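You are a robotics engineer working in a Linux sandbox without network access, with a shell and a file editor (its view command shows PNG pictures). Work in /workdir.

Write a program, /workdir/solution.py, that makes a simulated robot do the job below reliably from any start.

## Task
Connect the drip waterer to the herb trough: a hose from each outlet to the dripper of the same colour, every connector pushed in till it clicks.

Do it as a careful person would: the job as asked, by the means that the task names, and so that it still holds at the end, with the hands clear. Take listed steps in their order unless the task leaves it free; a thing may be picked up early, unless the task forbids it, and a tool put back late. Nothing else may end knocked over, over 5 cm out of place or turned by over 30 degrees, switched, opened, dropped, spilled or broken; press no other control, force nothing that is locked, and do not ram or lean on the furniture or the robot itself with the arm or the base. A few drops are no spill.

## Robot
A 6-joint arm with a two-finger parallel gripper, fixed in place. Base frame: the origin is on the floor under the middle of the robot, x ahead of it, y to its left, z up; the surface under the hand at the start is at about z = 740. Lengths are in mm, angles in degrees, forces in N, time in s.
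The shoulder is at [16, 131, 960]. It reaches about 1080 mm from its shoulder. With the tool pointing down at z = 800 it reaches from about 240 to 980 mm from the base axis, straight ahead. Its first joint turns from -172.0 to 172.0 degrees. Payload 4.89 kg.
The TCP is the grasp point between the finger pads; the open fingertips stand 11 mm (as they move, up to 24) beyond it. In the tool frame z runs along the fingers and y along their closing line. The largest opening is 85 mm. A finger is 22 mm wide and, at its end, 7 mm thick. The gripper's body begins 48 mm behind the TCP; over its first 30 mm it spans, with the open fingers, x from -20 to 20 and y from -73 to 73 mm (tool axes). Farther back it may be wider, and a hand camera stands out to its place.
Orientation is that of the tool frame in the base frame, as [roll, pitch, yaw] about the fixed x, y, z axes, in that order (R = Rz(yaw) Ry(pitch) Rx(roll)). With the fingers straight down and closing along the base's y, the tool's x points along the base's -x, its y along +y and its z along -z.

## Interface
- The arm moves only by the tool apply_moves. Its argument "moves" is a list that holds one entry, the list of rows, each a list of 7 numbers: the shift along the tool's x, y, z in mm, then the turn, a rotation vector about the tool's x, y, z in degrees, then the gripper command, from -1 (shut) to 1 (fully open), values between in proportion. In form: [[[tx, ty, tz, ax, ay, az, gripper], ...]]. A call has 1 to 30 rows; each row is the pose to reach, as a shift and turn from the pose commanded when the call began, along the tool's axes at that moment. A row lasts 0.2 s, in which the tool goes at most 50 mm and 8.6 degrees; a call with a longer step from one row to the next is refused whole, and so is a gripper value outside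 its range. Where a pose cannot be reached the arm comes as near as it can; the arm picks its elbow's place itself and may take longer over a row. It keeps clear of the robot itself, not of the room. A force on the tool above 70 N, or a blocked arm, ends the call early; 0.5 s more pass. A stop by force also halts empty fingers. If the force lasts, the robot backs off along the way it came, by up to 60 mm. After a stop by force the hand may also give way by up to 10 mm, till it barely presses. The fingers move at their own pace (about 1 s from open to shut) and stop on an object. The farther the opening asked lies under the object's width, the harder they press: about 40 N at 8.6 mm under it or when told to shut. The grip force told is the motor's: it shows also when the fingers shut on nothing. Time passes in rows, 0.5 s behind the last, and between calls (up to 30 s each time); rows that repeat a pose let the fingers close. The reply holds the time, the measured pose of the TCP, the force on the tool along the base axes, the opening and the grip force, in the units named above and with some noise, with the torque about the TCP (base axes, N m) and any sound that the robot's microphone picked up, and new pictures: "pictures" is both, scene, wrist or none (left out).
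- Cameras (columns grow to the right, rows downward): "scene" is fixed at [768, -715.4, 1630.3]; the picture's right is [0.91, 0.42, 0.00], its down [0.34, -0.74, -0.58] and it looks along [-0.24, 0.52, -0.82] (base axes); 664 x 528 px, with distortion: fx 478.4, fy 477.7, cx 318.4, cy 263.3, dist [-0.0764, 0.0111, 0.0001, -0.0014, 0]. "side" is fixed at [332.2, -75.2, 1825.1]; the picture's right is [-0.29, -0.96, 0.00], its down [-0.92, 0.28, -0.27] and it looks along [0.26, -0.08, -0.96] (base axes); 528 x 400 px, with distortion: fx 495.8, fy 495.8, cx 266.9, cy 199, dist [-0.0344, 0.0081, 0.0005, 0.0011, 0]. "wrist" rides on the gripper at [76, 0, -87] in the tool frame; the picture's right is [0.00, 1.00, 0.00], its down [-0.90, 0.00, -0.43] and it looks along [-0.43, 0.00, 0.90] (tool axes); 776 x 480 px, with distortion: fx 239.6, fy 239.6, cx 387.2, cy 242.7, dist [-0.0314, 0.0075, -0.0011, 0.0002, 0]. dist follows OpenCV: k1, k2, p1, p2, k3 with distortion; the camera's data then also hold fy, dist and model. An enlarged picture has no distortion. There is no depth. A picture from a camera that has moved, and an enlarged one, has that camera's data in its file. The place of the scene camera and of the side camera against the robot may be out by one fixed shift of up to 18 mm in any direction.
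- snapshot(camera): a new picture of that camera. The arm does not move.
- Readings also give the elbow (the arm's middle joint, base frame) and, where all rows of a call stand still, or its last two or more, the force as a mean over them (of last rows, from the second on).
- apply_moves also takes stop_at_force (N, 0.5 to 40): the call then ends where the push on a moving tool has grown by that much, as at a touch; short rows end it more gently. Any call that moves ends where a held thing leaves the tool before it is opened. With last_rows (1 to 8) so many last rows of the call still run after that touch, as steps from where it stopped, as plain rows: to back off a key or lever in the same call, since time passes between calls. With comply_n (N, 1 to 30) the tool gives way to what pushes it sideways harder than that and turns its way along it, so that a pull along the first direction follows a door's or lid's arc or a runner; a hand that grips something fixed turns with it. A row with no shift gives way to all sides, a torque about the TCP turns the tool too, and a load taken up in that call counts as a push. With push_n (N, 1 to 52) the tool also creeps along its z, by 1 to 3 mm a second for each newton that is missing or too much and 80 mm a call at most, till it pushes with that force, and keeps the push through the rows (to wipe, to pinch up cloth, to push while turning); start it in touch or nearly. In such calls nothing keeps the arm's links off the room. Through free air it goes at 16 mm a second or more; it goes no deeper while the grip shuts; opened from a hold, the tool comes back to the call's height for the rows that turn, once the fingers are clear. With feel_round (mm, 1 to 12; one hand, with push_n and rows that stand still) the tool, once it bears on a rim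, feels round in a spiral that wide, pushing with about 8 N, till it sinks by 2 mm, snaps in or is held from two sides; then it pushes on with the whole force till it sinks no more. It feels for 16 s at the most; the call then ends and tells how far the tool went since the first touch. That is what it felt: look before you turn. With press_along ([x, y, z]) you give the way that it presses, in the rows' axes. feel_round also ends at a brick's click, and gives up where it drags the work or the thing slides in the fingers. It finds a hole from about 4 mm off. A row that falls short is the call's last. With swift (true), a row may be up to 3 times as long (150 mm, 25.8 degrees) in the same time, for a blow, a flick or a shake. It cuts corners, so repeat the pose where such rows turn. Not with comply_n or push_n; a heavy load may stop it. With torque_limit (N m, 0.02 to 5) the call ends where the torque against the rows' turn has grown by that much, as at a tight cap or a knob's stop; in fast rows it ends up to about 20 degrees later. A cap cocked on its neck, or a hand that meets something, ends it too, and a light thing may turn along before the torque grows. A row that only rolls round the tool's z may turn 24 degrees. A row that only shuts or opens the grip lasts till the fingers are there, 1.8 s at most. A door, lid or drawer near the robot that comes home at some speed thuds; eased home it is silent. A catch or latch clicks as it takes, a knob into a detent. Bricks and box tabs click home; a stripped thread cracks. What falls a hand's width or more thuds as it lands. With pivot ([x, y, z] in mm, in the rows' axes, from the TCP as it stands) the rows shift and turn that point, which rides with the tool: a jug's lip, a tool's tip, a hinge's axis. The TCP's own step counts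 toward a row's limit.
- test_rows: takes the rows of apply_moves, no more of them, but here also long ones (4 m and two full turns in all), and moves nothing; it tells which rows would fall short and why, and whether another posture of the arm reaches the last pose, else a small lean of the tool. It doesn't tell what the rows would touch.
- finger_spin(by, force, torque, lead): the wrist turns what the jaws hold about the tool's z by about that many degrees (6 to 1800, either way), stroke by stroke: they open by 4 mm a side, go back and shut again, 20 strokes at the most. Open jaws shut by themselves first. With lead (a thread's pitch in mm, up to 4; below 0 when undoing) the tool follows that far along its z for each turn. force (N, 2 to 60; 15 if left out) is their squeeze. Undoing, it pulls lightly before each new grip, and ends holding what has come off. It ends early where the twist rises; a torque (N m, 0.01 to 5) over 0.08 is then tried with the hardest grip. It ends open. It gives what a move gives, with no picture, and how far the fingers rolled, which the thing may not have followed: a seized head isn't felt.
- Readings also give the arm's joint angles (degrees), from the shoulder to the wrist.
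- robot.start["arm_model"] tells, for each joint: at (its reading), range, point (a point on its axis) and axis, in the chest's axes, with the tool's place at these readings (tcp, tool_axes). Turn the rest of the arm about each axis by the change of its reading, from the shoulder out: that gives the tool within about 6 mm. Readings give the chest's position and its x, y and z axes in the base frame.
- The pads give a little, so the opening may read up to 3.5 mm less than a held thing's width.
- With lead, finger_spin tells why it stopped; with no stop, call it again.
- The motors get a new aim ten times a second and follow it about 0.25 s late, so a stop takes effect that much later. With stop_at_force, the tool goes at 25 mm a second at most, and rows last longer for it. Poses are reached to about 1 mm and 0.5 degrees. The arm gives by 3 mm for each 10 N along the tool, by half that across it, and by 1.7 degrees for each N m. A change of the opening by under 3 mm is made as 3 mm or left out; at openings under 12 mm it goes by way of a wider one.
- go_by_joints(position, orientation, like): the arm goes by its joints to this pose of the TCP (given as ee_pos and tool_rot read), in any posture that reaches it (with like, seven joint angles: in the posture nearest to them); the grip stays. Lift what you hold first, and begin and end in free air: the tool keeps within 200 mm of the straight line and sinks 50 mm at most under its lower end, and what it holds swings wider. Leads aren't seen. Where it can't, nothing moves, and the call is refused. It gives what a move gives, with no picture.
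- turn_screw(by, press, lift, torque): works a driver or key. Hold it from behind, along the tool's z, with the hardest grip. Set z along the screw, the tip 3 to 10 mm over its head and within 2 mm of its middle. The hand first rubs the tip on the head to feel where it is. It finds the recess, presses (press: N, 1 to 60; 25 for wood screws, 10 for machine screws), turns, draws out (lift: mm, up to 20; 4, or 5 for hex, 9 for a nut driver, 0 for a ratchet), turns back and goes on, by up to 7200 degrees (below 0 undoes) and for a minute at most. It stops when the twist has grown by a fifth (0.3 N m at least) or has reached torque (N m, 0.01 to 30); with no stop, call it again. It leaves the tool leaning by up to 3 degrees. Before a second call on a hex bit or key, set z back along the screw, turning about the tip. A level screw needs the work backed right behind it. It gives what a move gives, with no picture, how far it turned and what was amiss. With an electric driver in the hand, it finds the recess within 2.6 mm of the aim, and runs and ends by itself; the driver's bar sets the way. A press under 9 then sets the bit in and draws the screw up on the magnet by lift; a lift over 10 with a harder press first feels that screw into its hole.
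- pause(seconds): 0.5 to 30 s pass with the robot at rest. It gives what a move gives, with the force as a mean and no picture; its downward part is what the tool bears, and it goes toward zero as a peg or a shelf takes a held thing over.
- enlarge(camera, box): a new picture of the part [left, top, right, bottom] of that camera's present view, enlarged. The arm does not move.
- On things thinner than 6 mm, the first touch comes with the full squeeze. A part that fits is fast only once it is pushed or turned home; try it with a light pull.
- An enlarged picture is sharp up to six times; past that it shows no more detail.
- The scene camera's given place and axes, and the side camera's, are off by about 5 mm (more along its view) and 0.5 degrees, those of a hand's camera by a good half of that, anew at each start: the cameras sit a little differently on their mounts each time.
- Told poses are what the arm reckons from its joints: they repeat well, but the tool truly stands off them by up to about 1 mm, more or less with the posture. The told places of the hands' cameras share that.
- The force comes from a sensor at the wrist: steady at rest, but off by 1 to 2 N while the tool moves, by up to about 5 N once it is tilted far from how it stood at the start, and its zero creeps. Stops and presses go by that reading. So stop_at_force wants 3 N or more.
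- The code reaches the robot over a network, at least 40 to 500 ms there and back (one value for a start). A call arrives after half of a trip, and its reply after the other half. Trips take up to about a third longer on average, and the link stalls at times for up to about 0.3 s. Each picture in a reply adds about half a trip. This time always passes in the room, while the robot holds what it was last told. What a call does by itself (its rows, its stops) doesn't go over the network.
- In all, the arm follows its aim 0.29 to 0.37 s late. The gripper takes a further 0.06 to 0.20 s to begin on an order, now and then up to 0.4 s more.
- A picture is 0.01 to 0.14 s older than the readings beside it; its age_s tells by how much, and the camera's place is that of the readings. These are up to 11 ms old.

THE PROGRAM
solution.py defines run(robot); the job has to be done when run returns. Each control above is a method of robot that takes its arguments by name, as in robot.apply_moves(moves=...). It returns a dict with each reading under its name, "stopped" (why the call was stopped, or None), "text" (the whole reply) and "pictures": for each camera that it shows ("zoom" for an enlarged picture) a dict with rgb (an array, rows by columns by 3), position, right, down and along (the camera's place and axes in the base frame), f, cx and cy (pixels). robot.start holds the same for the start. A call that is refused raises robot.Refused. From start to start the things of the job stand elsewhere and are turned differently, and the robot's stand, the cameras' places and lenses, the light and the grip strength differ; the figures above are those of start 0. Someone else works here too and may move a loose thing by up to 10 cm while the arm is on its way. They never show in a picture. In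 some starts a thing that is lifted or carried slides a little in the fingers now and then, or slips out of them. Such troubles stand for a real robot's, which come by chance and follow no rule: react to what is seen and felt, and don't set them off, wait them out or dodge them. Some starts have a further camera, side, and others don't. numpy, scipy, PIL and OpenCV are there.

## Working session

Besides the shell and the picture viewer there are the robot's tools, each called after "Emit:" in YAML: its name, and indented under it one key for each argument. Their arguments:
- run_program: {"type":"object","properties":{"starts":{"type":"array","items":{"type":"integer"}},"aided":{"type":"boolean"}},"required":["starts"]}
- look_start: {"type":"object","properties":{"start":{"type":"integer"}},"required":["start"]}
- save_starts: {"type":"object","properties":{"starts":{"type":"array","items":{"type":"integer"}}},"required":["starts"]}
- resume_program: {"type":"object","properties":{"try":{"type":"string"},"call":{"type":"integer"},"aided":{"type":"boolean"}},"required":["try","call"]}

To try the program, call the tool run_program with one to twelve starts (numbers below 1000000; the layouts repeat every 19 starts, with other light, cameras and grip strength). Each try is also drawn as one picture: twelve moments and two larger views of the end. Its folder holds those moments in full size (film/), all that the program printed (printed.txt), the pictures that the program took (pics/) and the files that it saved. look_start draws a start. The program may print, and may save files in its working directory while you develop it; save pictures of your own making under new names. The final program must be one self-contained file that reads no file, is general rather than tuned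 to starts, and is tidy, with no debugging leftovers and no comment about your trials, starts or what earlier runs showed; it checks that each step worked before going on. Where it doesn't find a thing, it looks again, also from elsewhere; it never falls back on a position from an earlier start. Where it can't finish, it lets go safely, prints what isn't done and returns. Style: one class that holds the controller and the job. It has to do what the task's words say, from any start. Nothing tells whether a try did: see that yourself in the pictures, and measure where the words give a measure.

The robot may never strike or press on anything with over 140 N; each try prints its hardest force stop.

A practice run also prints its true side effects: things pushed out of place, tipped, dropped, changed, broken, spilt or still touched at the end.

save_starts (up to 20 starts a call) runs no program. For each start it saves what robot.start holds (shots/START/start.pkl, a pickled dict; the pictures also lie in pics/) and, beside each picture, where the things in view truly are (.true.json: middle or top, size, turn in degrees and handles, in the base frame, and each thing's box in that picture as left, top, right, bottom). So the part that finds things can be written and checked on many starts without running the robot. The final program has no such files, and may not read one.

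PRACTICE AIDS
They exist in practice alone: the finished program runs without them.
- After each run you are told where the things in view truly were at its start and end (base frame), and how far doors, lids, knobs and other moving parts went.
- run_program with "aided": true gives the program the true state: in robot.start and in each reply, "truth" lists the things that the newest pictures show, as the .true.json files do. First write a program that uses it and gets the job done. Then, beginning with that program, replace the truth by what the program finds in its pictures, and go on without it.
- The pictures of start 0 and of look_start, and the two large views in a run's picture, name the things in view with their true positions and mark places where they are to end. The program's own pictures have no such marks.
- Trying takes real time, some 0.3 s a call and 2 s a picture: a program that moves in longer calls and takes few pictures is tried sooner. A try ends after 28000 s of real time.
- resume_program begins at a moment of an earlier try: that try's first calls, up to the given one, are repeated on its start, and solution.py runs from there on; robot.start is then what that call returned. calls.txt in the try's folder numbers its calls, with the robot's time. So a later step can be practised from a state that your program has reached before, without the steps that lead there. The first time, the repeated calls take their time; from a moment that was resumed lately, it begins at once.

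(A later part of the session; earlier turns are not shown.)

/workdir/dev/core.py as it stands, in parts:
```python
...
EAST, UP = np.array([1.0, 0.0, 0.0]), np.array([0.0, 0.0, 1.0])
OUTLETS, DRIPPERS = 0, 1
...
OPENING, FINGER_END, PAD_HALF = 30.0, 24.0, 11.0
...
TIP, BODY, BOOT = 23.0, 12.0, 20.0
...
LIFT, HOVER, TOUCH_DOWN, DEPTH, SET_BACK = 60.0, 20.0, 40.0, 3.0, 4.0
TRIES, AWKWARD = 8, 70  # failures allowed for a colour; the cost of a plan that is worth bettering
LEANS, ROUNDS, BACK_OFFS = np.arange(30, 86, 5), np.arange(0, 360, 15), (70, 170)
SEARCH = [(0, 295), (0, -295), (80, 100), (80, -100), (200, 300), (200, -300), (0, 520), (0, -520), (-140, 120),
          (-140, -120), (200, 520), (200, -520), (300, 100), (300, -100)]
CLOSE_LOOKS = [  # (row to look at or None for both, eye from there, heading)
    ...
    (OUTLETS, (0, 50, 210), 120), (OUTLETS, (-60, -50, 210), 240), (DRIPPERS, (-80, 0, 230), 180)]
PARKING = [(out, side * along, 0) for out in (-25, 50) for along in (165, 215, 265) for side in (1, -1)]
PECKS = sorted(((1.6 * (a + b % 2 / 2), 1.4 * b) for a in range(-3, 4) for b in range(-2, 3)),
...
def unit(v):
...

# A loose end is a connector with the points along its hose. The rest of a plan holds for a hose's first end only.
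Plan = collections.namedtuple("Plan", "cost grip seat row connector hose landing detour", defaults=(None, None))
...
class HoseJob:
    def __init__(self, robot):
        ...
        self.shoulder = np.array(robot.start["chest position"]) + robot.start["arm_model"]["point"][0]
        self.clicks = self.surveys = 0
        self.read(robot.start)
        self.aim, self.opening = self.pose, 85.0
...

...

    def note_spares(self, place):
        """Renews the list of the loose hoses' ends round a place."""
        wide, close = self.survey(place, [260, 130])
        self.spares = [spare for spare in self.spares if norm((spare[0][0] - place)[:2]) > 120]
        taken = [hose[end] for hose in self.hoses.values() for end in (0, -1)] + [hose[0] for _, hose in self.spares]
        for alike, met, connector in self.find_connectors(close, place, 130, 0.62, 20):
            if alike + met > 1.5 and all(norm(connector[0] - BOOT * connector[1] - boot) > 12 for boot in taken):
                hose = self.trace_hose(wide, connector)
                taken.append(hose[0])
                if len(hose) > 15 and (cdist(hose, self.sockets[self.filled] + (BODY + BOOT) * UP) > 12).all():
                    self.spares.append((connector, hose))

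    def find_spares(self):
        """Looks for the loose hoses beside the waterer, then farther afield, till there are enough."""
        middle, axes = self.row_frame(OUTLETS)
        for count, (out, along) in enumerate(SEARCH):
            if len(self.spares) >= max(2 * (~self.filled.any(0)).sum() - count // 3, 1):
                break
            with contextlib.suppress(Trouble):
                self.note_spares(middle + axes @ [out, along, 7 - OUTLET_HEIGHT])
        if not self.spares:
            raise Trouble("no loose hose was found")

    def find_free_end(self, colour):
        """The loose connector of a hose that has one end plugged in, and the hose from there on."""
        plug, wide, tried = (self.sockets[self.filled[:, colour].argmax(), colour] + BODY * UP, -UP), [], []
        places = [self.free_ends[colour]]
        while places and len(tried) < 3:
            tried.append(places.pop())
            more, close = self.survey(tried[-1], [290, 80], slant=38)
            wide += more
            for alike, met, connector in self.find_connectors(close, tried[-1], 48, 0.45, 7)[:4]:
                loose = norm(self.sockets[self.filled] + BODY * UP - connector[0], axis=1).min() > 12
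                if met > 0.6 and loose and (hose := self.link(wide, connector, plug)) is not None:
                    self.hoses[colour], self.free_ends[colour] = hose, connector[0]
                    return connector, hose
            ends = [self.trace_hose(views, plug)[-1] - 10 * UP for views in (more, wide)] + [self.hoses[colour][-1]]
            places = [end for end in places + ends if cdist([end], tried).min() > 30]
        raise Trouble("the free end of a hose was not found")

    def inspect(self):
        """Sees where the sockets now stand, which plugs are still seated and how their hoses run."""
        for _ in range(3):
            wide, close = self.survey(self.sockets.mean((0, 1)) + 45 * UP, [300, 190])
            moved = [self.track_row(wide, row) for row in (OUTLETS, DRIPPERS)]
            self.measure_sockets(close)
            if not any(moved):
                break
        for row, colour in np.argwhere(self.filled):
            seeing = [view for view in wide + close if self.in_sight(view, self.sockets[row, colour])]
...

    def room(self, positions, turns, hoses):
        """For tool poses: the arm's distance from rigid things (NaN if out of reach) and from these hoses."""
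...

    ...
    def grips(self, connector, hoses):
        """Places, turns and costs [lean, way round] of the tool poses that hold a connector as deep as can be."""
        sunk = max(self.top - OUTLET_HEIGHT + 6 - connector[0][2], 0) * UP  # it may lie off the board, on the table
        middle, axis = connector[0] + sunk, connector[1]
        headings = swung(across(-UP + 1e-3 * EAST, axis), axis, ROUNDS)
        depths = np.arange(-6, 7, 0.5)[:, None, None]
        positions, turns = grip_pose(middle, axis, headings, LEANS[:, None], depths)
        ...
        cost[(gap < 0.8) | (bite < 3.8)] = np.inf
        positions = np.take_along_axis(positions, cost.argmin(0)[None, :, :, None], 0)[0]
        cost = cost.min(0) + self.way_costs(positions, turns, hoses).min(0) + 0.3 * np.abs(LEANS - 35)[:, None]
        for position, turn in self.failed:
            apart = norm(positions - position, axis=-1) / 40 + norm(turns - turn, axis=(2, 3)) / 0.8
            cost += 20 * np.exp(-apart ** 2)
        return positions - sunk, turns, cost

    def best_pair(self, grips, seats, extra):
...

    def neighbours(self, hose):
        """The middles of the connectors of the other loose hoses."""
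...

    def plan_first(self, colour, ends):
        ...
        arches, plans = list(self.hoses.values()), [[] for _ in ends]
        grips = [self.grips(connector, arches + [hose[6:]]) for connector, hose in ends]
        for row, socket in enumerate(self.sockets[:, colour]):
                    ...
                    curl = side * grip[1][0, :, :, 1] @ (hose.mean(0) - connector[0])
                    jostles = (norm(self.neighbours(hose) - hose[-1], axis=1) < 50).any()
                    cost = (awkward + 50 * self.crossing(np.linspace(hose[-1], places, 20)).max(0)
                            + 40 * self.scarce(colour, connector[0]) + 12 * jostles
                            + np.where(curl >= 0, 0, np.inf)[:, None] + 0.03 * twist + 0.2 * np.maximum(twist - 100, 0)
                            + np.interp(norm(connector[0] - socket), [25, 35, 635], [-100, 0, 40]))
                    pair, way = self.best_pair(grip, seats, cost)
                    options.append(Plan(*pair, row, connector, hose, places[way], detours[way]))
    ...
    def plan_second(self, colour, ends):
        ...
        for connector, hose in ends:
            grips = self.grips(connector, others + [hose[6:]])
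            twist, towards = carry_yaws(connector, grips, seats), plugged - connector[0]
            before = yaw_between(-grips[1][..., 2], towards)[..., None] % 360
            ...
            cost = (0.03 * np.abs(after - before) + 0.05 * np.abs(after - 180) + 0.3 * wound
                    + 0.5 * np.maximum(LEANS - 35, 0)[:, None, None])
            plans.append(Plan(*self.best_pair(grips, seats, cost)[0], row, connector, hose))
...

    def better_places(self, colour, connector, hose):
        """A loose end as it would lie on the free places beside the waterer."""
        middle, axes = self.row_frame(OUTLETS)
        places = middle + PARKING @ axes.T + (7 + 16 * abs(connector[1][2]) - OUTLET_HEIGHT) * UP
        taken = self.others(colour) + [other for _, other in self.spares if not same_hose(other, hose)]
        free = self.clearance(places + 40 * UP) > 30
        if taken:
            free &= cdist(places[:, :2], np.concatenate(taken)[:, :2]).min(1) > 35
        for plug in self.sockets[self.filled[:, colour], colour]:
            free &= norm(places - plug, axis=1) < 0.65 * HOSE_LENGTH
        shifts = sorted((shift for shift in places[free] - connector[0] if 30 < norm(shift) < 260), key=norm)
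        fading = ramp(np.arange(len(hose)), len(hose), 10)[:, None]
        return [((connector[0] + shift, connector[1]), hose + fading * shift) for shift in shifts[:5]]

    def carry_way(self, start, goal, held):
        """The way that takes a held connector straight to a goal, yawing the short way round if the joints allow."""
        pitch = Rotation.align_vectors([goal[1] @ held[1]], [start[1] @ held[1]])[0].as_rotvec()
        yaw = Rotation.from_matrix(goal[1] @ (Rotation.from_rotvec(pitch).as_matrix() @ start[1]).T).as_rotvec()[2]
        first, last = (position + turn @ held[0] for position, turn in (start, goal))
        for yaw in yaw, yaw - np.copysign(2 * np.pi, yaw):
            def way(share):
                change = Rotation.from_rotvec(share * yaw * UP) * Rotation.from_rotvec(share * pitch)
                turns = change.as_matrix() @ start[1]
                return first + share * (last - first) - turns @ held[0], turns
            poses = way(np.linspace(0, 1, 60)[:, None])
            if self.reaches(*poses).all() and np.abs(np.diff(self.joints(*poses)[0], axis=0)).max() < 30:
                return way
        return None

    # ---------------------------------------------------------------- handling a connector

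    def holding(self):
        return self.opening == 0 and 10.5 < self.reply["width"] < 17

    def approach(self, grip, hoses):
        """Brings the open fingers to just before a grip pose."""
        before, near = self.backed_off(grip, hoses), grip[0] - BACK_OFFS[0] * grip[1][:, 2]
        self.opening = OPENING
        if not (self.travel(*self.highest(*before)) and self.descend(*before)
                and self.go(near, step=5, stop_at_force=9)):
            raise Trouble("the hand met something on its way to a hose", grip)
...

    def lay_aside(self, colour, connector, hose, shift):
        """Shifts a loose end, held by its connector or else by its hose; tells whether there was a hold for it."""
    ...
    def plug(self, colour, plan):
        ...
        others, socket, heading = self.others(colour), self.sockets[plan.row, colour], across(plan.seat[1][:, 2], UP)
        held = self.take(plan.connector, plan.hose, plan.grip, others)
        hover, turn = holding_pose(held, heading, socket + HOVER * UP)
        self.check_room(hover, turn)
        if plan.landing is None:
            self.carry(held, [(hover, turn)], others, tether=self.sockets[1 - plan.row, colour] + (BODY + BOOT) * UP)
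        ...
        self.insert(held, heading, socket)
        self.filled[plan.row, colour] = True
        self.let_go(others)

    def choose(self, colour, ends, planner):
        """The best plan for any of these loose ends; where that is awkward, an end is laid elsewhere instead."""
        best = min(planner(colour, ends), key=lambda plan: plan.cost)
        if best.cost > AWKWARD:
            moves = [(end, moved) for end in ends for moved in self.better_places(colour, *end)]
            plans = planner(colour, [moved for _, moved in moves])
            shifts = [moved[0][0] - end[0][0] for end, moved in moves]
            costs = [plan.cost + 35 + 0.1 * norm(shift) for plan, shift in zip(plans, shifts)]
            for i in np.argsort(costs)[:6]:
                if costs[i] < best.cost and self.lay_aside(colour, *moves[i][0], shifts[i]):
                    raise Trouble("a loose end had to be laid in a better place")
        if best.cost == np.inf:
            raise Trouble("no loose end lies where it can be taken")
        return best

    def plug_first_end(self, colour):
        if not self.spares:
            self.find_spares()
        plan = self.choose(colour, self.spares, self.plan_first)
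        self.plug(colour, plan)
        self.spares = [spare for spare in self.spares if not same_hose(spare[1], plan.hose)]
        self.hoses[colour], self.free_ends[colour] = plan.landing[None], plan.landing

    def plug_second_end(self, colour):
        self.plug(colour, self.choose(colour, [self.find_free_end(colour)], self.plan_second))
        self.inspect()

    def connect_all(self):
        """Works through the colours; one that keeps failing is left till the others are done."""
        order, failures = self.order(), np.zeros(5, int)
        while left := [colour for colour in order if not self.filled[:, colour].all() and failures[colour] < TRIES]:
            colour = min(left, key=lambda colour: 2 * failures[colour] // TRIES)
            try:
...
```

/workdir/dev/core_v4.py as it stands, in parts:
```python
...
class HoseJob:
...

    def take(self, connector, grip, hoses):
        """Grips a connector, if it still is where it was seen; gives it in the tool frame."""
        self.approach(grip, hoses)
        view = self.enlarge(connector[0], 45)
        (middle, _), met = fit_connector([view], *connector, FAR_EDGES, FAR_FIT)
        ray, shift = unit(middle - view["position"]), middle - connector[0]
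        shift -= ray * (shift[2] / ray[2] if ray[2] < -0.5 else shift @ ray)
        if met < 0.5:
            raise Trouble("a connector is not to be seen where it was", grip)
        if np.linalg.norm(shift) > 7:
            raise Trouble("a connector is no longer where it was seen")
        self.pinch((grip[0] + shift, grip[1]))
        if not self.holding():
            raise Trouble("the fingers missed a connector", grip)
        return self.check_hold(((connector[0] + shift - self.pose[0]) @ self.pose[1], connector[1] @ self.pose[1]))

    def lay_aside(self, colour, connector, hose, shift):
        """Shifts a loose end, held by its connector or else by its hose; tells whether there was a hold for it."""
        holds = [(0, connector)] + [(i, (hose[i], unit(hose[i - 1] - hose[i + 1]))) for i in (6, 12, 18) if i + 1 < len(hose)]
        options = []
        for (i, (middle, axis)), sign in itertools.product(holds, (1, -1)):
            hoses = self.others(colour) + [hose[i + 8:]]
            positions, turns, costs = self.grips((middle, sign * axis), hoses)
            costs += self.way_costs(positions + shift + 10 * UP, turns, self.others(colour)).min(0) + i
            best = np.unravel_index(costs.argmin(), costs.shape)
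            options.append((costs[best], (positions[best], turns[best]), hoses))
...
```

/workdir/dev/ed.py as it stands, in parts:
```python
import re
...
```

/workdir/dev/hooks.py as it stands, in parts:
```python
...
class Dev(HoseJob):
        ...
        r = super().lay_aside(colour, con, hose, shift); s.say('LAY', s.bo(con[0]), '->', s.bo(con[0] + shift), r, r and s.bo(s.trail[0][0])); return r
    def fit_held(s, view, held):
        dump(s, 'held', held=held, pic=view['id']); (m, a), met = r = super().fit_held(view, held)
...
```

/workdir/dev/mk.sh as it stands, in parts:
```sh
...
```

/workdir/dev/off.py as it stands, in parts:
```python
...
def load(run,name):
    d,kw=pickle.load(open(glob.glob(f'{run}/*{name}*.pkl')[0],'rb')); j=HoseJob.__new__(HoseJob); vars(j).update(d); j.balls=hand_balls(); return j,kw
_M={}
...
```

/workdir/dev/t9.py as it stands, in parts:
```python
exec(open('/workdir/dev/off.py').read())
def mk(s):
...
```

```bash
cd /workdir; cat > /tmp/e.py <<'E'
exec(open('/workdir/dev/ed.py').read()); s=load()
s=sub(s,"TRIES, AWKWARD = 8, 70  # failures allowed for a colour; the cost of a plan that is worth bettering",
"""PATIENCE, TRIES = 10, 14  # failures after which a colour is put off, and given up
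AWKWARD = 70  # the cost of a plan that is worth bettering""")
s=sub(s,"""SEARCH = [(0, 295), (0, -295), (80, 100), (80, -100), (200, 300), (200, -300), (0, 520), (0, -520), (-140, 120),
          (-140, -120), (200, 520), (200, -520), (300, 100), (300, -100)]""",
"""SEARCH = [(out, side * along) for out, along in ((0, 295), (80, 100), (200, 300), (0, 520), (-140, 120), (300, 100),
                                                 (200, 520), (0, 230)) for side in (1, -1)]""")
s=sub(s,"PARKING = [(out, side * along, 0) for out in (-25, 50) for along in (165, 215, 265) for side in (1, -1)]",
"PARKING = lattice([-25, 50, 125, 200], [-345, -280, -220, -165, 165, 220, 280, 345], [0]).reshape(-1, 3)")
s=sub(s,"\nPARKING = lattice([-25, 50, 125, 200], [-345, -280, -220, -165, 165, 220, 280, 345], [0]).reshape(-1, 3)",
"\nPARKING = list(itertools.product((-25, 50, 125, 200), (-345, -280, -220, -165, 165, 220, 280, 345), [0]))")
s=sub(s,'''# A loose end is a connector with''','''def piece(connector, hose, at):
    """The piece of a loose end at a point of its hose, in the form of a connector; at 0 it is the connector itself."""
    return (hose[at], unit(hose[at - 2] - hose[at + 2])) if at else connector


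def u_shape(connector, end):
    """Points along a hose that leaves a connector and turns back to another end."""
    boot, axis = connector[0] - BOOT * connector[1], connector[1]
    lead = (boot - end) @ axis
    leg = (HOSE_LENGTH - norm(boot - end - lead * axis) + lead) / 2
    corners = np.array([boot, boot - leg * axis, end - (leg - lead) * axis, end])
    lengths = np.append(0, np.cumsum(norm(np.diff(corners, axis=0), axis=1)))
    return np.transpose([np.interp(np.arange(0, HOSE_LENGTH, TRACE_STEP), lengths, x) for x in corners.T])


# A loose end is a connector with''')
s=sub(s,"        self.clicks = self.surveys = 0\n","        self.clicks = self.surveys = self.layings = 0\n")
s=method(s,'note_spares','''
    def note_spares(self, place):
        """Adds the ends of the loose hoses round a place to the list."""
        wide, close = self.survey(place, [260, 130])
        plugs, half_done = self.sockets[self.filled] + BODY * UP, (self.filled.sum(0) == 1).any()
        for alike, met, connector in self.find_connectors(close, place, 130, 0.6, 20):
            known = np.concatenate([plugs, np.reshape([spare[0][0] for spare in self.spares], (-1, 3))])
            if alike + met < 1.25 or (norm(known - connector[0], axis=1) < 12).any():
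                continue
            hose = self.trace_hose(wide, connector)
            if len(hose) < 9 or any(cdist(hose[4:8], other[:16]).min(1).max() < 6 for _, other in self.spares):
                continue
            whole = abs(TRACE_STEP * len(hose) - HOSE_LENGTH) < 25 and (cdist(hose, plugs + BOOT * UP) > 12).all()
            if whole or (alike + met > 1.5 and not half_done):
                self.spares.append((connector, hose))
''')
s=method(s,'find_spares','''
    def find_spares(self):
        """Looks for the loose hoses beside the waterer, then farther afield, till all are found."""
        middle, axes = self.row_frame(OUTLETS)
        wanted = (~self.filled.any(0)).sum()
        for count, (out, along) in enumerate(SEARCH):
            hoses = [hose for _, hose in self.spares]
            found = sum(not any(same_hose(hose, other) for other in hoses[:i]) for i, hose in enumerate(hoses))
            if len(hoses) >= 2 * wanted or (found >= wanted and count > 3):
                break
            with contextlib.suppress(Trouble):
                self.note_spares(middle + axes @ [out, along, 7 - OUTLET_HEIGHT])
        if not self.spares:
            raise Trouble("no loose hose was found")
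''')
s=method(s,'find_free_end','''
    def find_free_end(self, colour):
        """The loose connector of a hose that has one end plugged in, and the hose from there on."""
        plug, wide, tried = (self.sockets[self.filled[:, colour].argmax(), colour] + BODY * UP, -UP), [], []
        places, unlinked = [self.free_ends[colour]], []
        for radius in 48, 48, 48, 130, 130:
            if radius > 48:
                places = [self.sockets[:, colour].mean(0), self.free_ends[colour]]
            places = [place for place in places if all(r < radius or norm(place - p) > 0.6 * r for p, r in tried)]
            if not places:
                continue
            tried.append((places.pop(), radius))
            more, close = self.survey(tried[-1][0], [290, max(radius, 80)], slant=38)
            wide += more
            for alike, met, connector in self.find_connectors(close, *tried[-1], 0.45, radius / 7)[:radius // 12]:
                if met <= 0.6 or norm(self.sockets[self.filled] + BODY * UP - connector[0], axis=1).min() < 12:
                    continue
                if (hose := self.link(wide, connector, plug)) is not None:
                    return connector, hose
                if alike + met > 1.5 and all(norm(spare[0][0] - connector[0]) > 60 for spare in self.spares):
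                    unlinked.append(connector)
            places += [self.trace_hose(views, plug)[-1] - 10 * UP for views in (more, wide)] + [self.hoses[colour][-1]]
        if unlinked and len(self.spares) >= 2 * (~self.filled.any(0)).sum():  # it can belong to no other hose
            return unlinked[0], self.trace_hose(wide, unlinked[0])
        raise Trouble("the free end of a hose was not found")
''')
s=sub(s,'''    def room(self, positions''','''    def around(self, colour, hose, at=0):
        """The hoses that the hand has to mind when it takes a hose at one of its points."""
        loose = [np.vstack([connector[0], other]) for connector, other in self.spares if not same_hose(other, hose)]
        return self.others(colour) + loose + [hose[np.abs(np.arange(len(hose)) - at) > 5]]

    def room(self, positions''')
s=sub(s,'''        """Places, turns and costs [lean, way round] of the tool poses that hold a connector as deep as can be."""
''','''        """Places, turns and costs [lean, way round] of the tool poses that hold a connector as deep as can be.

        Where a hose lies close beside it, the finger on that side goes down midway between the two.
        """
''')
s=sub(s,'''        positions = np.take_along_axis(positions, cost.argmin(0)[None, :, :, None], 0)[0]
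        cost = cost.min(0) + self.way_costs(positions, turns, hoses).min(0) + 0.3 * np.abs(LEANS - 35)[:, None]
''','''        positions = np.take_along_axis(positions, cost.argmin(0)[None, :, :, None], 0)[0]
        x, y, z = np.moveaxis((np.concatenate(hoses + [np.zeros((1, 3))]) - connector[0]) @ turns[0], -1, 0)
        gaps = np.array([np.where((np.hypot(x, z) < 28) & (side * y > 8), side * y, 99).min(1) for side in (-1, 1)])
        positions = positions + ([1, -1] @ np.clip((OPENING + 7 - gaps) / 2, 0, 10))[:, None] * turns[..., 1]
        cost = (cost.min(0) + self.way_costs(positions, turns, hoses).min(0) + 0.3 * np.abs(LEANS - 35)[:, None]
                + 50 * ramp(gaps.min(0), 21, 16))
''')
s=method(s,'neighbours','''
    def raised(self, connector, hose):
        """Whether a loose hose lies on top of something."""
        return max(connector[0][2], hose[:, 2].max()) > self.top - OUTLET_HEIGHT + 30

    def in_the_way(self, hose):
        """Whether a loose hose lies where others are to run."""
        return cdist(hose[:, :2], np.linspace(*self.sockets[..., :2], 6).reshape(-1, 2)).min() < 45
''')
s=sub(s,"grips = [self.grips(connector, arches + [hose[6:]]) for connector, hose in ends]","grips = [self.grips(connector, self.around(colour, hose)) for connector, hose in ends]")
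s=sub(s,'''                    jostles = (norm(self.neighbours(hose) - hose[-1], axis=1) < 50).any()
                    cost = (awkward + 50 * self.crossing(np.linspace(hose[-1], places, 20)).max(0)
                            + 40 * self.scarce(colour, connector[0]) + 12 * jostles
                            + np.where(curl >= 0, 0, np.inf)[:, None] + 0.03 * twist + 0.2 * np.maximum(twist - 100, 0)
                            + np.interp(norm(connector[0] - socket), [25, 35, 635], [-100, 0, 40]))
''','''                    jostles = any(norm(other[0] - hose[-1]) < 50 and not same_hose(its, hose)
                                  for other, its in self.spares)
                    cost = (awkward + 90 * self.crossing(np.linspace(hose[-1], places, 20)).max(0) + 12 * jostles
                            + 70 * self.scarce(colour, connector[0]) + 120 * self.raised(connector, hose)
                            + np.where(curl >= 0, 0, np.inf)[:, None] + 0.03 * twist + 0.2 * np.maximum(twist - 100, 0)
                            + np.interp(norm(connector[0] - socket), [25, 35, 635], [-300, 0, 40]))
''')
s=sub(s,"            grips = self.grips(connector, others + [hose[6:]])\n","            grips = self.grips(connector, self.around(colour, hose))\n")
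s=sub(s,'''                    + 0.5 * np.maximum(LEANS - 35, 0)[:, None, None])''','''                    + 0.5 * np.maximum(LEANS - 35, 0)[:, None, None] + 65 * ramp(angle(connector[1], -UP), 55, 75))''')
s=method(s,'better_places','''
    def better_places(self, colour, connector, hose):
        """A loose end as it would be on the free places beside the waterer: standing if its hose is plugged in."""
        middle, axes = self.row_frame(OUTLETS)
        boots, options = self.sockets[self.filled[:, colour], colour] + (BODY + BOOT) * UP, []
        taken = np.concatenate(self.around(colour, hose)[:-1] + [np.zeros((1, 3))])
        for place in middle + PARKING @ axes.T - OUTLET_HEIGHT * UP:
            if len(boots):
                moved = place + TIP * UP, -UP
                shape = u_shape(moved, boots[0])
                cost = 2 * max(norm((place - boots[0])[:2]) - 140, 0)
            else:
                moved = place + 7 * UP, across(connector[1] - 0.3 * axes[:, 0] * abs(connector[1][2]), UP)
                aside = np.cross(UP, moved[1])
                shape = u_shape(moved, moved[0] - BOOT * moved[1] + np.copysign(40, aside @ (hose[-1] - hose[0])) * aside)
                unfit = (self.clearance(shape + 20 * UP) < 5) | ((shape - middle) @ axes[:, 0] < -70)
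                cost = (unfit | (cdist(shape, taken).min(1) < 15)).sum() * (8 if self.raised(connector, hose) else 2)
            far = norm(moved[0] - connector[0]) + angle(moved[1], connector[1])
            if 40 < far < 380 and self.clearance(place + 50 * UP) > 30 and cdist([place[:2]], taken[:, :2]).min() > 35:
                options.append((0.1 * (far + cost), (moved, shape)))
        return sorted(options, key=lambda option: option[0])[:6]

    def plan_laying(self, colour, end, moved):
        """(Cost, point of the hose, grip pose, last pose) of the best hold for taking a loose end to a new place."""
        plans, others = [], self.others(colour)
        for at, sign in itertools.product(range(0, min(len(end[1]) - 2, 31), 6), (1, -1)):
            (middle, axis), (place, way) = piece(*end, at), piece(*moved, at)
            if at and any(cdist([middle], hose).min() < 12 for hose in others):
                continue
            positions, turns, costs = self.grips((middle, sign * axis), self.around(colour, end[1], at))
            change = Rotation.align_vectors([way], [axis])[0].as_matrix()
            goals = np.where(np.isfinite(costs)[..., None], place + (positions - middle) @ change.T, np.nan)
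            for short in 2, 35:  # the hand may have to let go a little above the place
                total = (costs + self.way_costs(goals + (short + 8) * UP, change @ turns, others).min(0)
                         + 0.5 * (at + short) + 0.1 * angle(axis, way))
                best = np.unravel_index(total.argmin(), total.shape)
                grip, goal = (positions[best], turns[best]), (goals[best] + short * UP, change @ turns[best])
                plans.append((total[best], at, grip, goal))
        return min(plans, key=lambda plan: plan[0])
''')
s=method(s,'take','''
    def take(self, connector, grip, hoses):
        """Grips a connector, if it still is where it was seen; gives it in the tool frame."""
        self.approach(grip, hoses)
        shift = refit_connector(self.enlarge(connector[0], 45), *connector)
        if shift is None:
            raise Trouble("a connector is not to be seen where it was", grip)
        if norm(shift) > 9:
            raise Trouble("a connector is no longer where it was seen")
        self.pinch((grip[0] + shift, grip[1]))
        if not self.holding():
            raise Trouble("the fingers missed a connector", grip)
        return self.check_hold(((connector[0] + shift - self.pose[0]) @ self.pose[1], connector[1] @ self.pose[1]))

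    def draw_clear(self, held):
        """Draws a held connector away from any wall beside it, whose rim might catch it on its way up."""
        position, turn = self.aim
        steps = np.multiply.outer([0, 12, 24, 36], swung(EAST, UP, ROUNDS)).reshape(-1, 3)
        points = position + (held[0] + np.outer([TIP, 0, -BOOT], held[1])) @ turn.T + 25 * UP
        tight = np.maximum(8 - self.clearance(points + steps[:, None]).min(1), 0)
        rigid = np.nan_to_num(self.room(position + steps + 8 * UP, turn, [])[0], nan=-99)
        step = steps[(tight + np.maximum(3 - rigid, 0) + 0.1 * norm(steps, axis=1)).argmin()]
        if step.any():
            self.go(position + step + 4 * UP, step=3, stop_at_force=6)
''')
s=method(s,'lay_aside','''
    def lay_aside(self, colour, end, moved, at, grip, goal):
        """Takes a loose end to a new place by its connector or its hose, lifting it no more than is needed."""
        self.approach(grip, self.around(colour, end[1], at))
        self.pinch(grip)
        if self.reply["width"] < 2:
            raise Trouble("the fingers missed a hose", grip)
        if not at:
            self.draw_clear(((end[0][0] - grip[0]) @ grip[1], end[0][1] @ grip[1]))
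        positions, turns = straight(grip, goal)(np.linspace(0, 1, 12)[:, None])
        levels = max(grip[0][2], goal[0][2]) + np.array([12, 50, 90, 130, 190])[:, None, None]
        positions, slack = positions * [1, 1, 0] + levels * UP, BOOT + TRACE_STEP * at
        trailing = np.linspace(end[0][0], moved[0][0], 12)
        trailing = trailing + np.maximum(levels - slack - TIP - trailing[:, 2:], 12) * UP
        costs = self.pose_costs(positions, turns, self.others(colour)) + 0.004 * levels[..., 0]
        costs += np.clip(10 - self.clearance(trailing), 0, 20)
        for socket in self.sockets[self.filled[:, colour], colour]:
            costs += np.maximum(norm(positions - socket, axis=-1) + slack - HOSE_LENGTH, 0)
        way = positions[np.nan_to_num(costs, nan=99, posinf=99).sum(1).argmin()]
        if self.go(np.append(self.aim[0][:2], way[0, 2]), step=5, stop_at_force=6):
            self.go(way[-1], goal[1], step=5, stop_at_force=6)
        self.go(np.append(self.aim[0][:2], goal[0][2]), step=4, stop_at_force=4)
        self.let_go(self.others(colour))
        self.free_ends[colour] = moved[0][0]
''')
s=sub(s,'''        held = self.take(plan.connector, plan.hose, plan.grip, others)
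        hover, turn = holding_pose(held, heading, socket + HOVER * UP)
        self.check_room(hover, turn)
''','''        held = self.take(plan.connector, plan.grip, self.around(colour, plan.hose))
        hover, turn = holding_pose(held, heading, socket + HOVER * UP)
        self.check_room(hover, turn)
        self.draw_clear(held)
''')
s=sub(s,"        self.filled[plan.row, colour] = True\n","        self.filled[plan.row, colour], self.layings = True, 0\n")
s=method(s,'choose','''
    def choose(self, colour, ends, planner):
        """The best plan for any of these loose ends; where that is awkward, an end is laid elsewhere instead."""
        best = min(planner(colour, ends), key=lambda plan: plan.cost)
        if best.cost > AWKWARD:
            moves = [(effort, end, moved) for end in ends for effort, moved in self.better_places(colour, *end)]
            plans = planner(colour, [moved for _, _, moved in moves])
            costs = [plan.cost + move[0] + 10 + 20 * self.layings for plan, move in zip(plans, moves)]
            least, laying = best.cost, None
            for i in np.argsort(costs)[:4]:
                if costs[i] < least:
                    cost, *hold = self.plan_laying(colour, *moves[i][1:])
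                    if costs[i] + 0.5 * cost < least:
                        least, laying = costs[i] + 0.5 * cost, (*moves[i][1:], *hold)
            if laying:
                self.layings += 1
                self.lay_aside(colour, *laying)
                raise Trouble("a loose end had to be laid in a better place", laying[3])
        if best.cost == np.inf:
            raise Trouble("no loose end lies where it can be taken")
        return best
''')
s=sub(s,'''        plan = self.choose(colour, self.spares, self.plan_first)
''','''        strays = [spare for spare in self.spares if self.in_the_way(spare[1])]
        plan = self.choose(colour, strays if strays and self.layings < 4 else self.spares, self.plan_first)
''')
s=method(s,'plug_second_end','''
    def plug_second_end(self, colour):
        connector, hose = self.find_free_end(colour)
        self.hoses[colour], self.free_ends[colour] = hose, connector[0]
        self.plug(colour, self.choose(colour, [(connector, hose)], self.plan_second))
        self.inspect()
''')
s=sub(s,"key=lambda colour: 2 * failures[colour] // TRIES)","key=lambda colour: failures[colour] >= PATIENCE)")
save(s)
E
python3 /tmp/e.py && awk 'length>120{print FILENAME": "FNR}' dev/core.py; grep -n 'neighbours' dev/core.py
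```

```text
dev/core.py: 1066
```

```bash
cd /workdir; cat > /tmp/e.py <<'E'
exec(open('/workdir/dev/ed.py').read()); s=load()
a=s.index("        for place in middle + PARKING @ axes.T - OUTLET_HEIGHT * UP:"); b=s.index("        return sorted(options, key=lambda option: option[0])[:6]")
s=s[:a]+'''        lying = across(connector[1] - 0.3 * abs(connector[1][2]) * axes[:, 0], UP)
        other_end = np.copysign(40, np.cross(UP, lying) @ (hose[-1] - hose[0])) * np.cross(UP, lying) - BOOT * lying
        for place in middle + PARKING @ axes.T - OUTLET_HEIGHT * UP:
            if len(boots):
                moved = place + TIP * UP, -UP
                shape = u_shape(moved, boots[0])
                effort = np.interp(norm((place - boots[0])[:2]), [140, 240], [0, 20], right=np.inf)
            else:
                moved = place + 7 * UP, lying
                shape = u_shape(moved, moved[0] + other_end)
                unfit = (self.clearance(shape + 20 * UP) < 5) | ((shape - middle) @ axes[:, 0] < -70)
                effort = (unfit | (cdist(shape, taken).min(1) < 15)).sum() * (0.2 + 0.6 * self.raised(connector, hose))
            change = norm(moved[0] - connector[0]) + angle(moved[1], connector[1])
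            free = self.clearance(place + 50 * UP) > 30 and cdist([place[:2]], taken[:, :2]).min() > 35
            if free and change > 40 and effort < np.inf:
                options.append((effort + 0.1 * change, (moved, shape)))
'''+s[b:]
save(s)
h=open('/workdir/dev/hooks.py').read()
a=h.index("    def lay_aside"); b=h.index("    def fit_held")
h=h[:a]+'''    def lay_aside(s, colour, end, moved, at, grip, goal):
        s.say('LAY', s.bo(end[0][0]), '->', s.bo(moved[0][0]), 'at', at, s.bo(grip[0]), 'g', s.hd(grip[1][:, 2])); super().lay_aside(colour, end, moved, at, grip, goal)
'''+h[b:]
open('/workdir/dev/hooks.py','w').write(h)
o=open('/workdir/dev/off.py').read().replace("j.balls=hand_balls();","j.balls=hand_balls(); j.layings=getattr(j,'layings',0);"); open('/workdir/dev/off.py','w').write(o)
E
python3 /tmp/e.py; cat > dev/t21.py <<'E'
# t21.py run:call ...  replan from dumps
exec(open('/workdir/dev/off.py').read())
for a in sys.argv[1:]:
    run,n=a.split(':'); fs=sorted(glob.glob(f'runs/{run}/*_plan*.pkl')); f=min(fs,key=lambda f:abs(int(f.split('/')[-1][:4])-int(n))); j,kw=load('runs/'+run,f.split('/')[-1][:-4]); W,u,v,bo,hd=jb(j); t=time.time()
    first='plan1' in f; c=kw['colour']; ends=kw['ends']; pl=j.plan_first if first else j.plan_second
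    if first: ends=[e for e in ends if j.in_the_way(e[1])] or ends
    out=f'{run[-2:]}:{f.split("/")[-1][:10]} {j.colour_name(c)} '+str([(*bo(p.connector[0]).tolist(),round(p.cost) if p.cost<1e9 else 'inf') for p in pl(c,ends)])
    def lay(colour,end,moved,at,grip,goal):
        global out; out+=f' LAY {bo(end[0][0])}>{bo(moved[0][0])} at {at} grip {bo(grip[0])} g{hd(grip[1][:,2])} down{90-angle(grip[1][:,2],-Z):.0f} goal {bo(goal[0])} g{hd(goal[1][:,2])} down{90-angle(goal[1][:,2],-Z):.0f}'
    j.lay_aside=lay
    try: p=j.choose(c,ends,pl); out+=f' direct {bo(p.connector[0])} c{p.cost:.0f}'
    except Trouble as e: out+=' !'+str(e)[:12]
    print(out,'%.0fs'%(time.time()-t),flush=True)
E
export OMP_NUM_THREADS=1; python3 dev/t21.py 015_start69:575 015_start69:680 015_start69:1037 015_start69:1131 015_start63:559 015_start63:727 015_start73:325 015_start75:669 > /tmp/a.txt 2>&1 & python3 dev/t21.py 015_start76:309 015_start76:540 015_start76:687 015_start61:550 019_start104:310 019_start104:400 019_start108:345 > /tmp/b.txt 2>&1; wait; cat /tmp/a.txt /tmp/b.txt | sed 's/  */ /g'
```

```text
69:0575_plan2 purple [(-3, -128, 759, 135)] LAY [ -3 -128 759]>[ -25 -220 773] at 12 grip [ 13 -210 812] g67 down42 goal [ -35 -225 885] g28 down55 !a loose end 10s
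69:0680_plan2 purple [(19, -97, 867, 52)] direct [ 19 -97 867] c52 1s
69:1037_plan2 purple [(168, -71, 828, 'inf')] LAY [168 -71 828]>[ 50 -220 773] at 18 grip [163 9 939] g-107 down73 goal [ 61 -221 921] g176 down55 !a loose end 14s
69:1131_plan2 purple [(41, -129, 758, 165)] LAY [ 41 -129 758]>[ -25 -165 773] at 12 grip [ 39 -211 811] g48 down43 goal [ -36 -167 885] g10 down55 !a loose end 15s
63:0559_plan2 purple [(12, -109, 833, 114)] LAY [ 12 -109 833]>[ -25 -165 773] at 6 grip [ 12 -181 852] g56 down44 goal [ -36 -175 849] g11 down50 !a loose end 14s
63:0727_plan2 purple [(54, -45, 796, 'inf')] LAY [ 54 -45 796]>[ 50 -165 773] at 6 grip [ 68 -55 869] g108 down46 goal [ 52 -180 847] g96 down40 !a loose end 17s
73:0325_plan2 blue [(181, -191, 773, 'inf')] LAY [ 181 -191 773]>[ 200 -280 774] at 12 grip [ 189 -240 871] g55 down45 goal [ 190 -284 886] g19 down55 !a loose end 10s
75:0669_plan2 red [(19, 121, 770, 84)] LAY [ 19 121 770]>[ 50 165 774] at 6 grip [ 34 174 821] g-67 down38 goal [ 38 168 849] g-15 down50 !a loose end 17s
76:0309_plan1 yellow [(-28, -260, 758, 104), (103, -63, 760, 'inf')] direct [ -28 -260 758] c104 28s
76:0543_plan1 purple [(-28, -260, 758, 193), (103, -63, 760, 'inf')] LAY [103 -63 760]>[ -25 -165 758] at 12 grip [ 90 -168 778] g74 down57 goal [ -22 -270 780] g91 down60 !a loose end 33s
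76:0687_plan1 purple [(-29, 366, 758, 188), (-29, 285, 759, 199), (-29, 325, 758, 206), (-29, 406, 758, 223), (52, -152, 758, 137), (94, -151, 759, 38)] direct [ 94 -151 759] c38 21s
61:0547_plan1 purple [(-27, 365, 757, 191), (-27, 405, 757, 224), (-27, 285, 757, 194), (-27, 325, 757, 207), (29, -284, 759, 157), (2, -308, 757, 169)] LAY [ 29 -284 759]>[ -25 -220 757] at 0 grip [ 13 -274 774] g-30 down35 goal [ -40 -212 777] g-29 down40 !a loose end 33s
04:0309_plan1 purple [(-28, 405, 757, 220), (-28, 285, 757, 193), (-28, 365, 757, 186), (-28, 325, 757, 203), (-28, -350, 756, 123), (-28, -310, 756, 188)] LAY [ -28 -310 756]>[ -25 -220 756] at 0 grip [ -16 -310 777] g180 down65 goal [ -13 -220 779] g180 down65 !a loose end 38s
04:0401_plan1 purple [(-29, 365, 757, 188), (-26, 325, 760, 196), (-28, 405, 757, 219), (-26, 286, 760, 189), (-30, -349, 756, 113), (-27, -214, 757, 178)] LAY [ -27 -214 757]>[ -25 -165 756] at 0 grip [ -17 -216 777] g166 down70 goal [ -15 -168 778] g166 down70 !a loose end 37s
08:0345_plan1 purple [(-28, 286, 758, 212), (-28, 406, 760, 220), (-28, 366, 759, 205), (-28, 326, 759, 203), (-29, -309, 759, 62), (-27, -350, 761, 156)] direct [ -29 -309 759] c62 18s
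```

```bash
cd /workdir; cat > dev/faults.py <<'E'

# ======================= fault injection (development only)
CAP = 16; TMAX = 5500
class Faulty(Dev):
    def __init__(s, robot):
        super().__init__(robot); s.rng = np.random.default_rng(int(robot.start['pictures']['wrist']['rgb'].sum()))
        s.drops = set(s.rng.choice(10, 3, replace=False, p=np.array([1, 1, 1, 1.5, 1.5, 2, 1, 1, 1, 1.5]) / 12.5).tolist()); s.cut = None
        s.say('FAULTS drop', sorted(s.drops))
    def drop(s, cut):
        s.say('FAULT drop at', s.bo(s.pose[0]), '%.2f' % cut)
        s.set_opening(22); s.follow([s.aim] * 4); s.set_opening(0); s.reply = dict(s.reply, stopped='lost'); s.aim = s.pose
    def carry(s, *a, **k):
        cut = None
        if (n := int(s.filled.sum())) in s.drops: s.drops.remove(n); cut = s.rng.uniform(.2, 1.15); s.cut = cut if cut < 1 else None
        super().carry(*a, **k)
        if cut and cut >= 1: s.drop(cut); raise Trouble('lost over the socket')
    def follow(s, poses, **k):
        if s.cut is None: return super().follow(poses, **k)
        cut, s.cut = s.cut, None; super().follow(poses[:int(len(poses) * cut) + 1], **k); s.drop(cut); return False
Dev = Faulty
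E
cat > dev/lg3.sh <<'E'
# lg3.sh runs... : troubles and what led to them
for r in "$@"; do echo -n "${r##*start}: "; grep -v '^ ' $r/log.txt | grep 'TROUBLE\|LAY\|FAULT drop at\|PLAN\| B \|END\|CRASH\|CAPPED\|ROW\|Error' | awk '/FAULT drop|TROUBLE|LAY|ROW/{if(!on)print prev; on=1} on||/END|CRASH|CAPPED|Error/{print} /PLAN/{if(seen)on=0; seen=1} /TROUBLE/{seen=0} {prev=$0}' | grep -v 'laid in a better' | sed 's/^#\([0-9]*\) t[0-9]* /\1 /; s/TROUBLE /!/; s/a connector //; s/was lost or stopped on its way/lost/; s/ lean \([0-9]*\).*cost / l\1 c/; s/ err.*//; s/  */ /g; s/\[ /[/g; s/PLAN//; s/from //; s/ dir.*//; s/FAULT drop at/DROP/; s/the fingers //; s/something beside a hose//' | paste -sd'|' | cut -c1-${C:-1500}; done
E
sh dev/mk.sh; cat dev/faults.py >> solution.py
```

```text
(no output)
```

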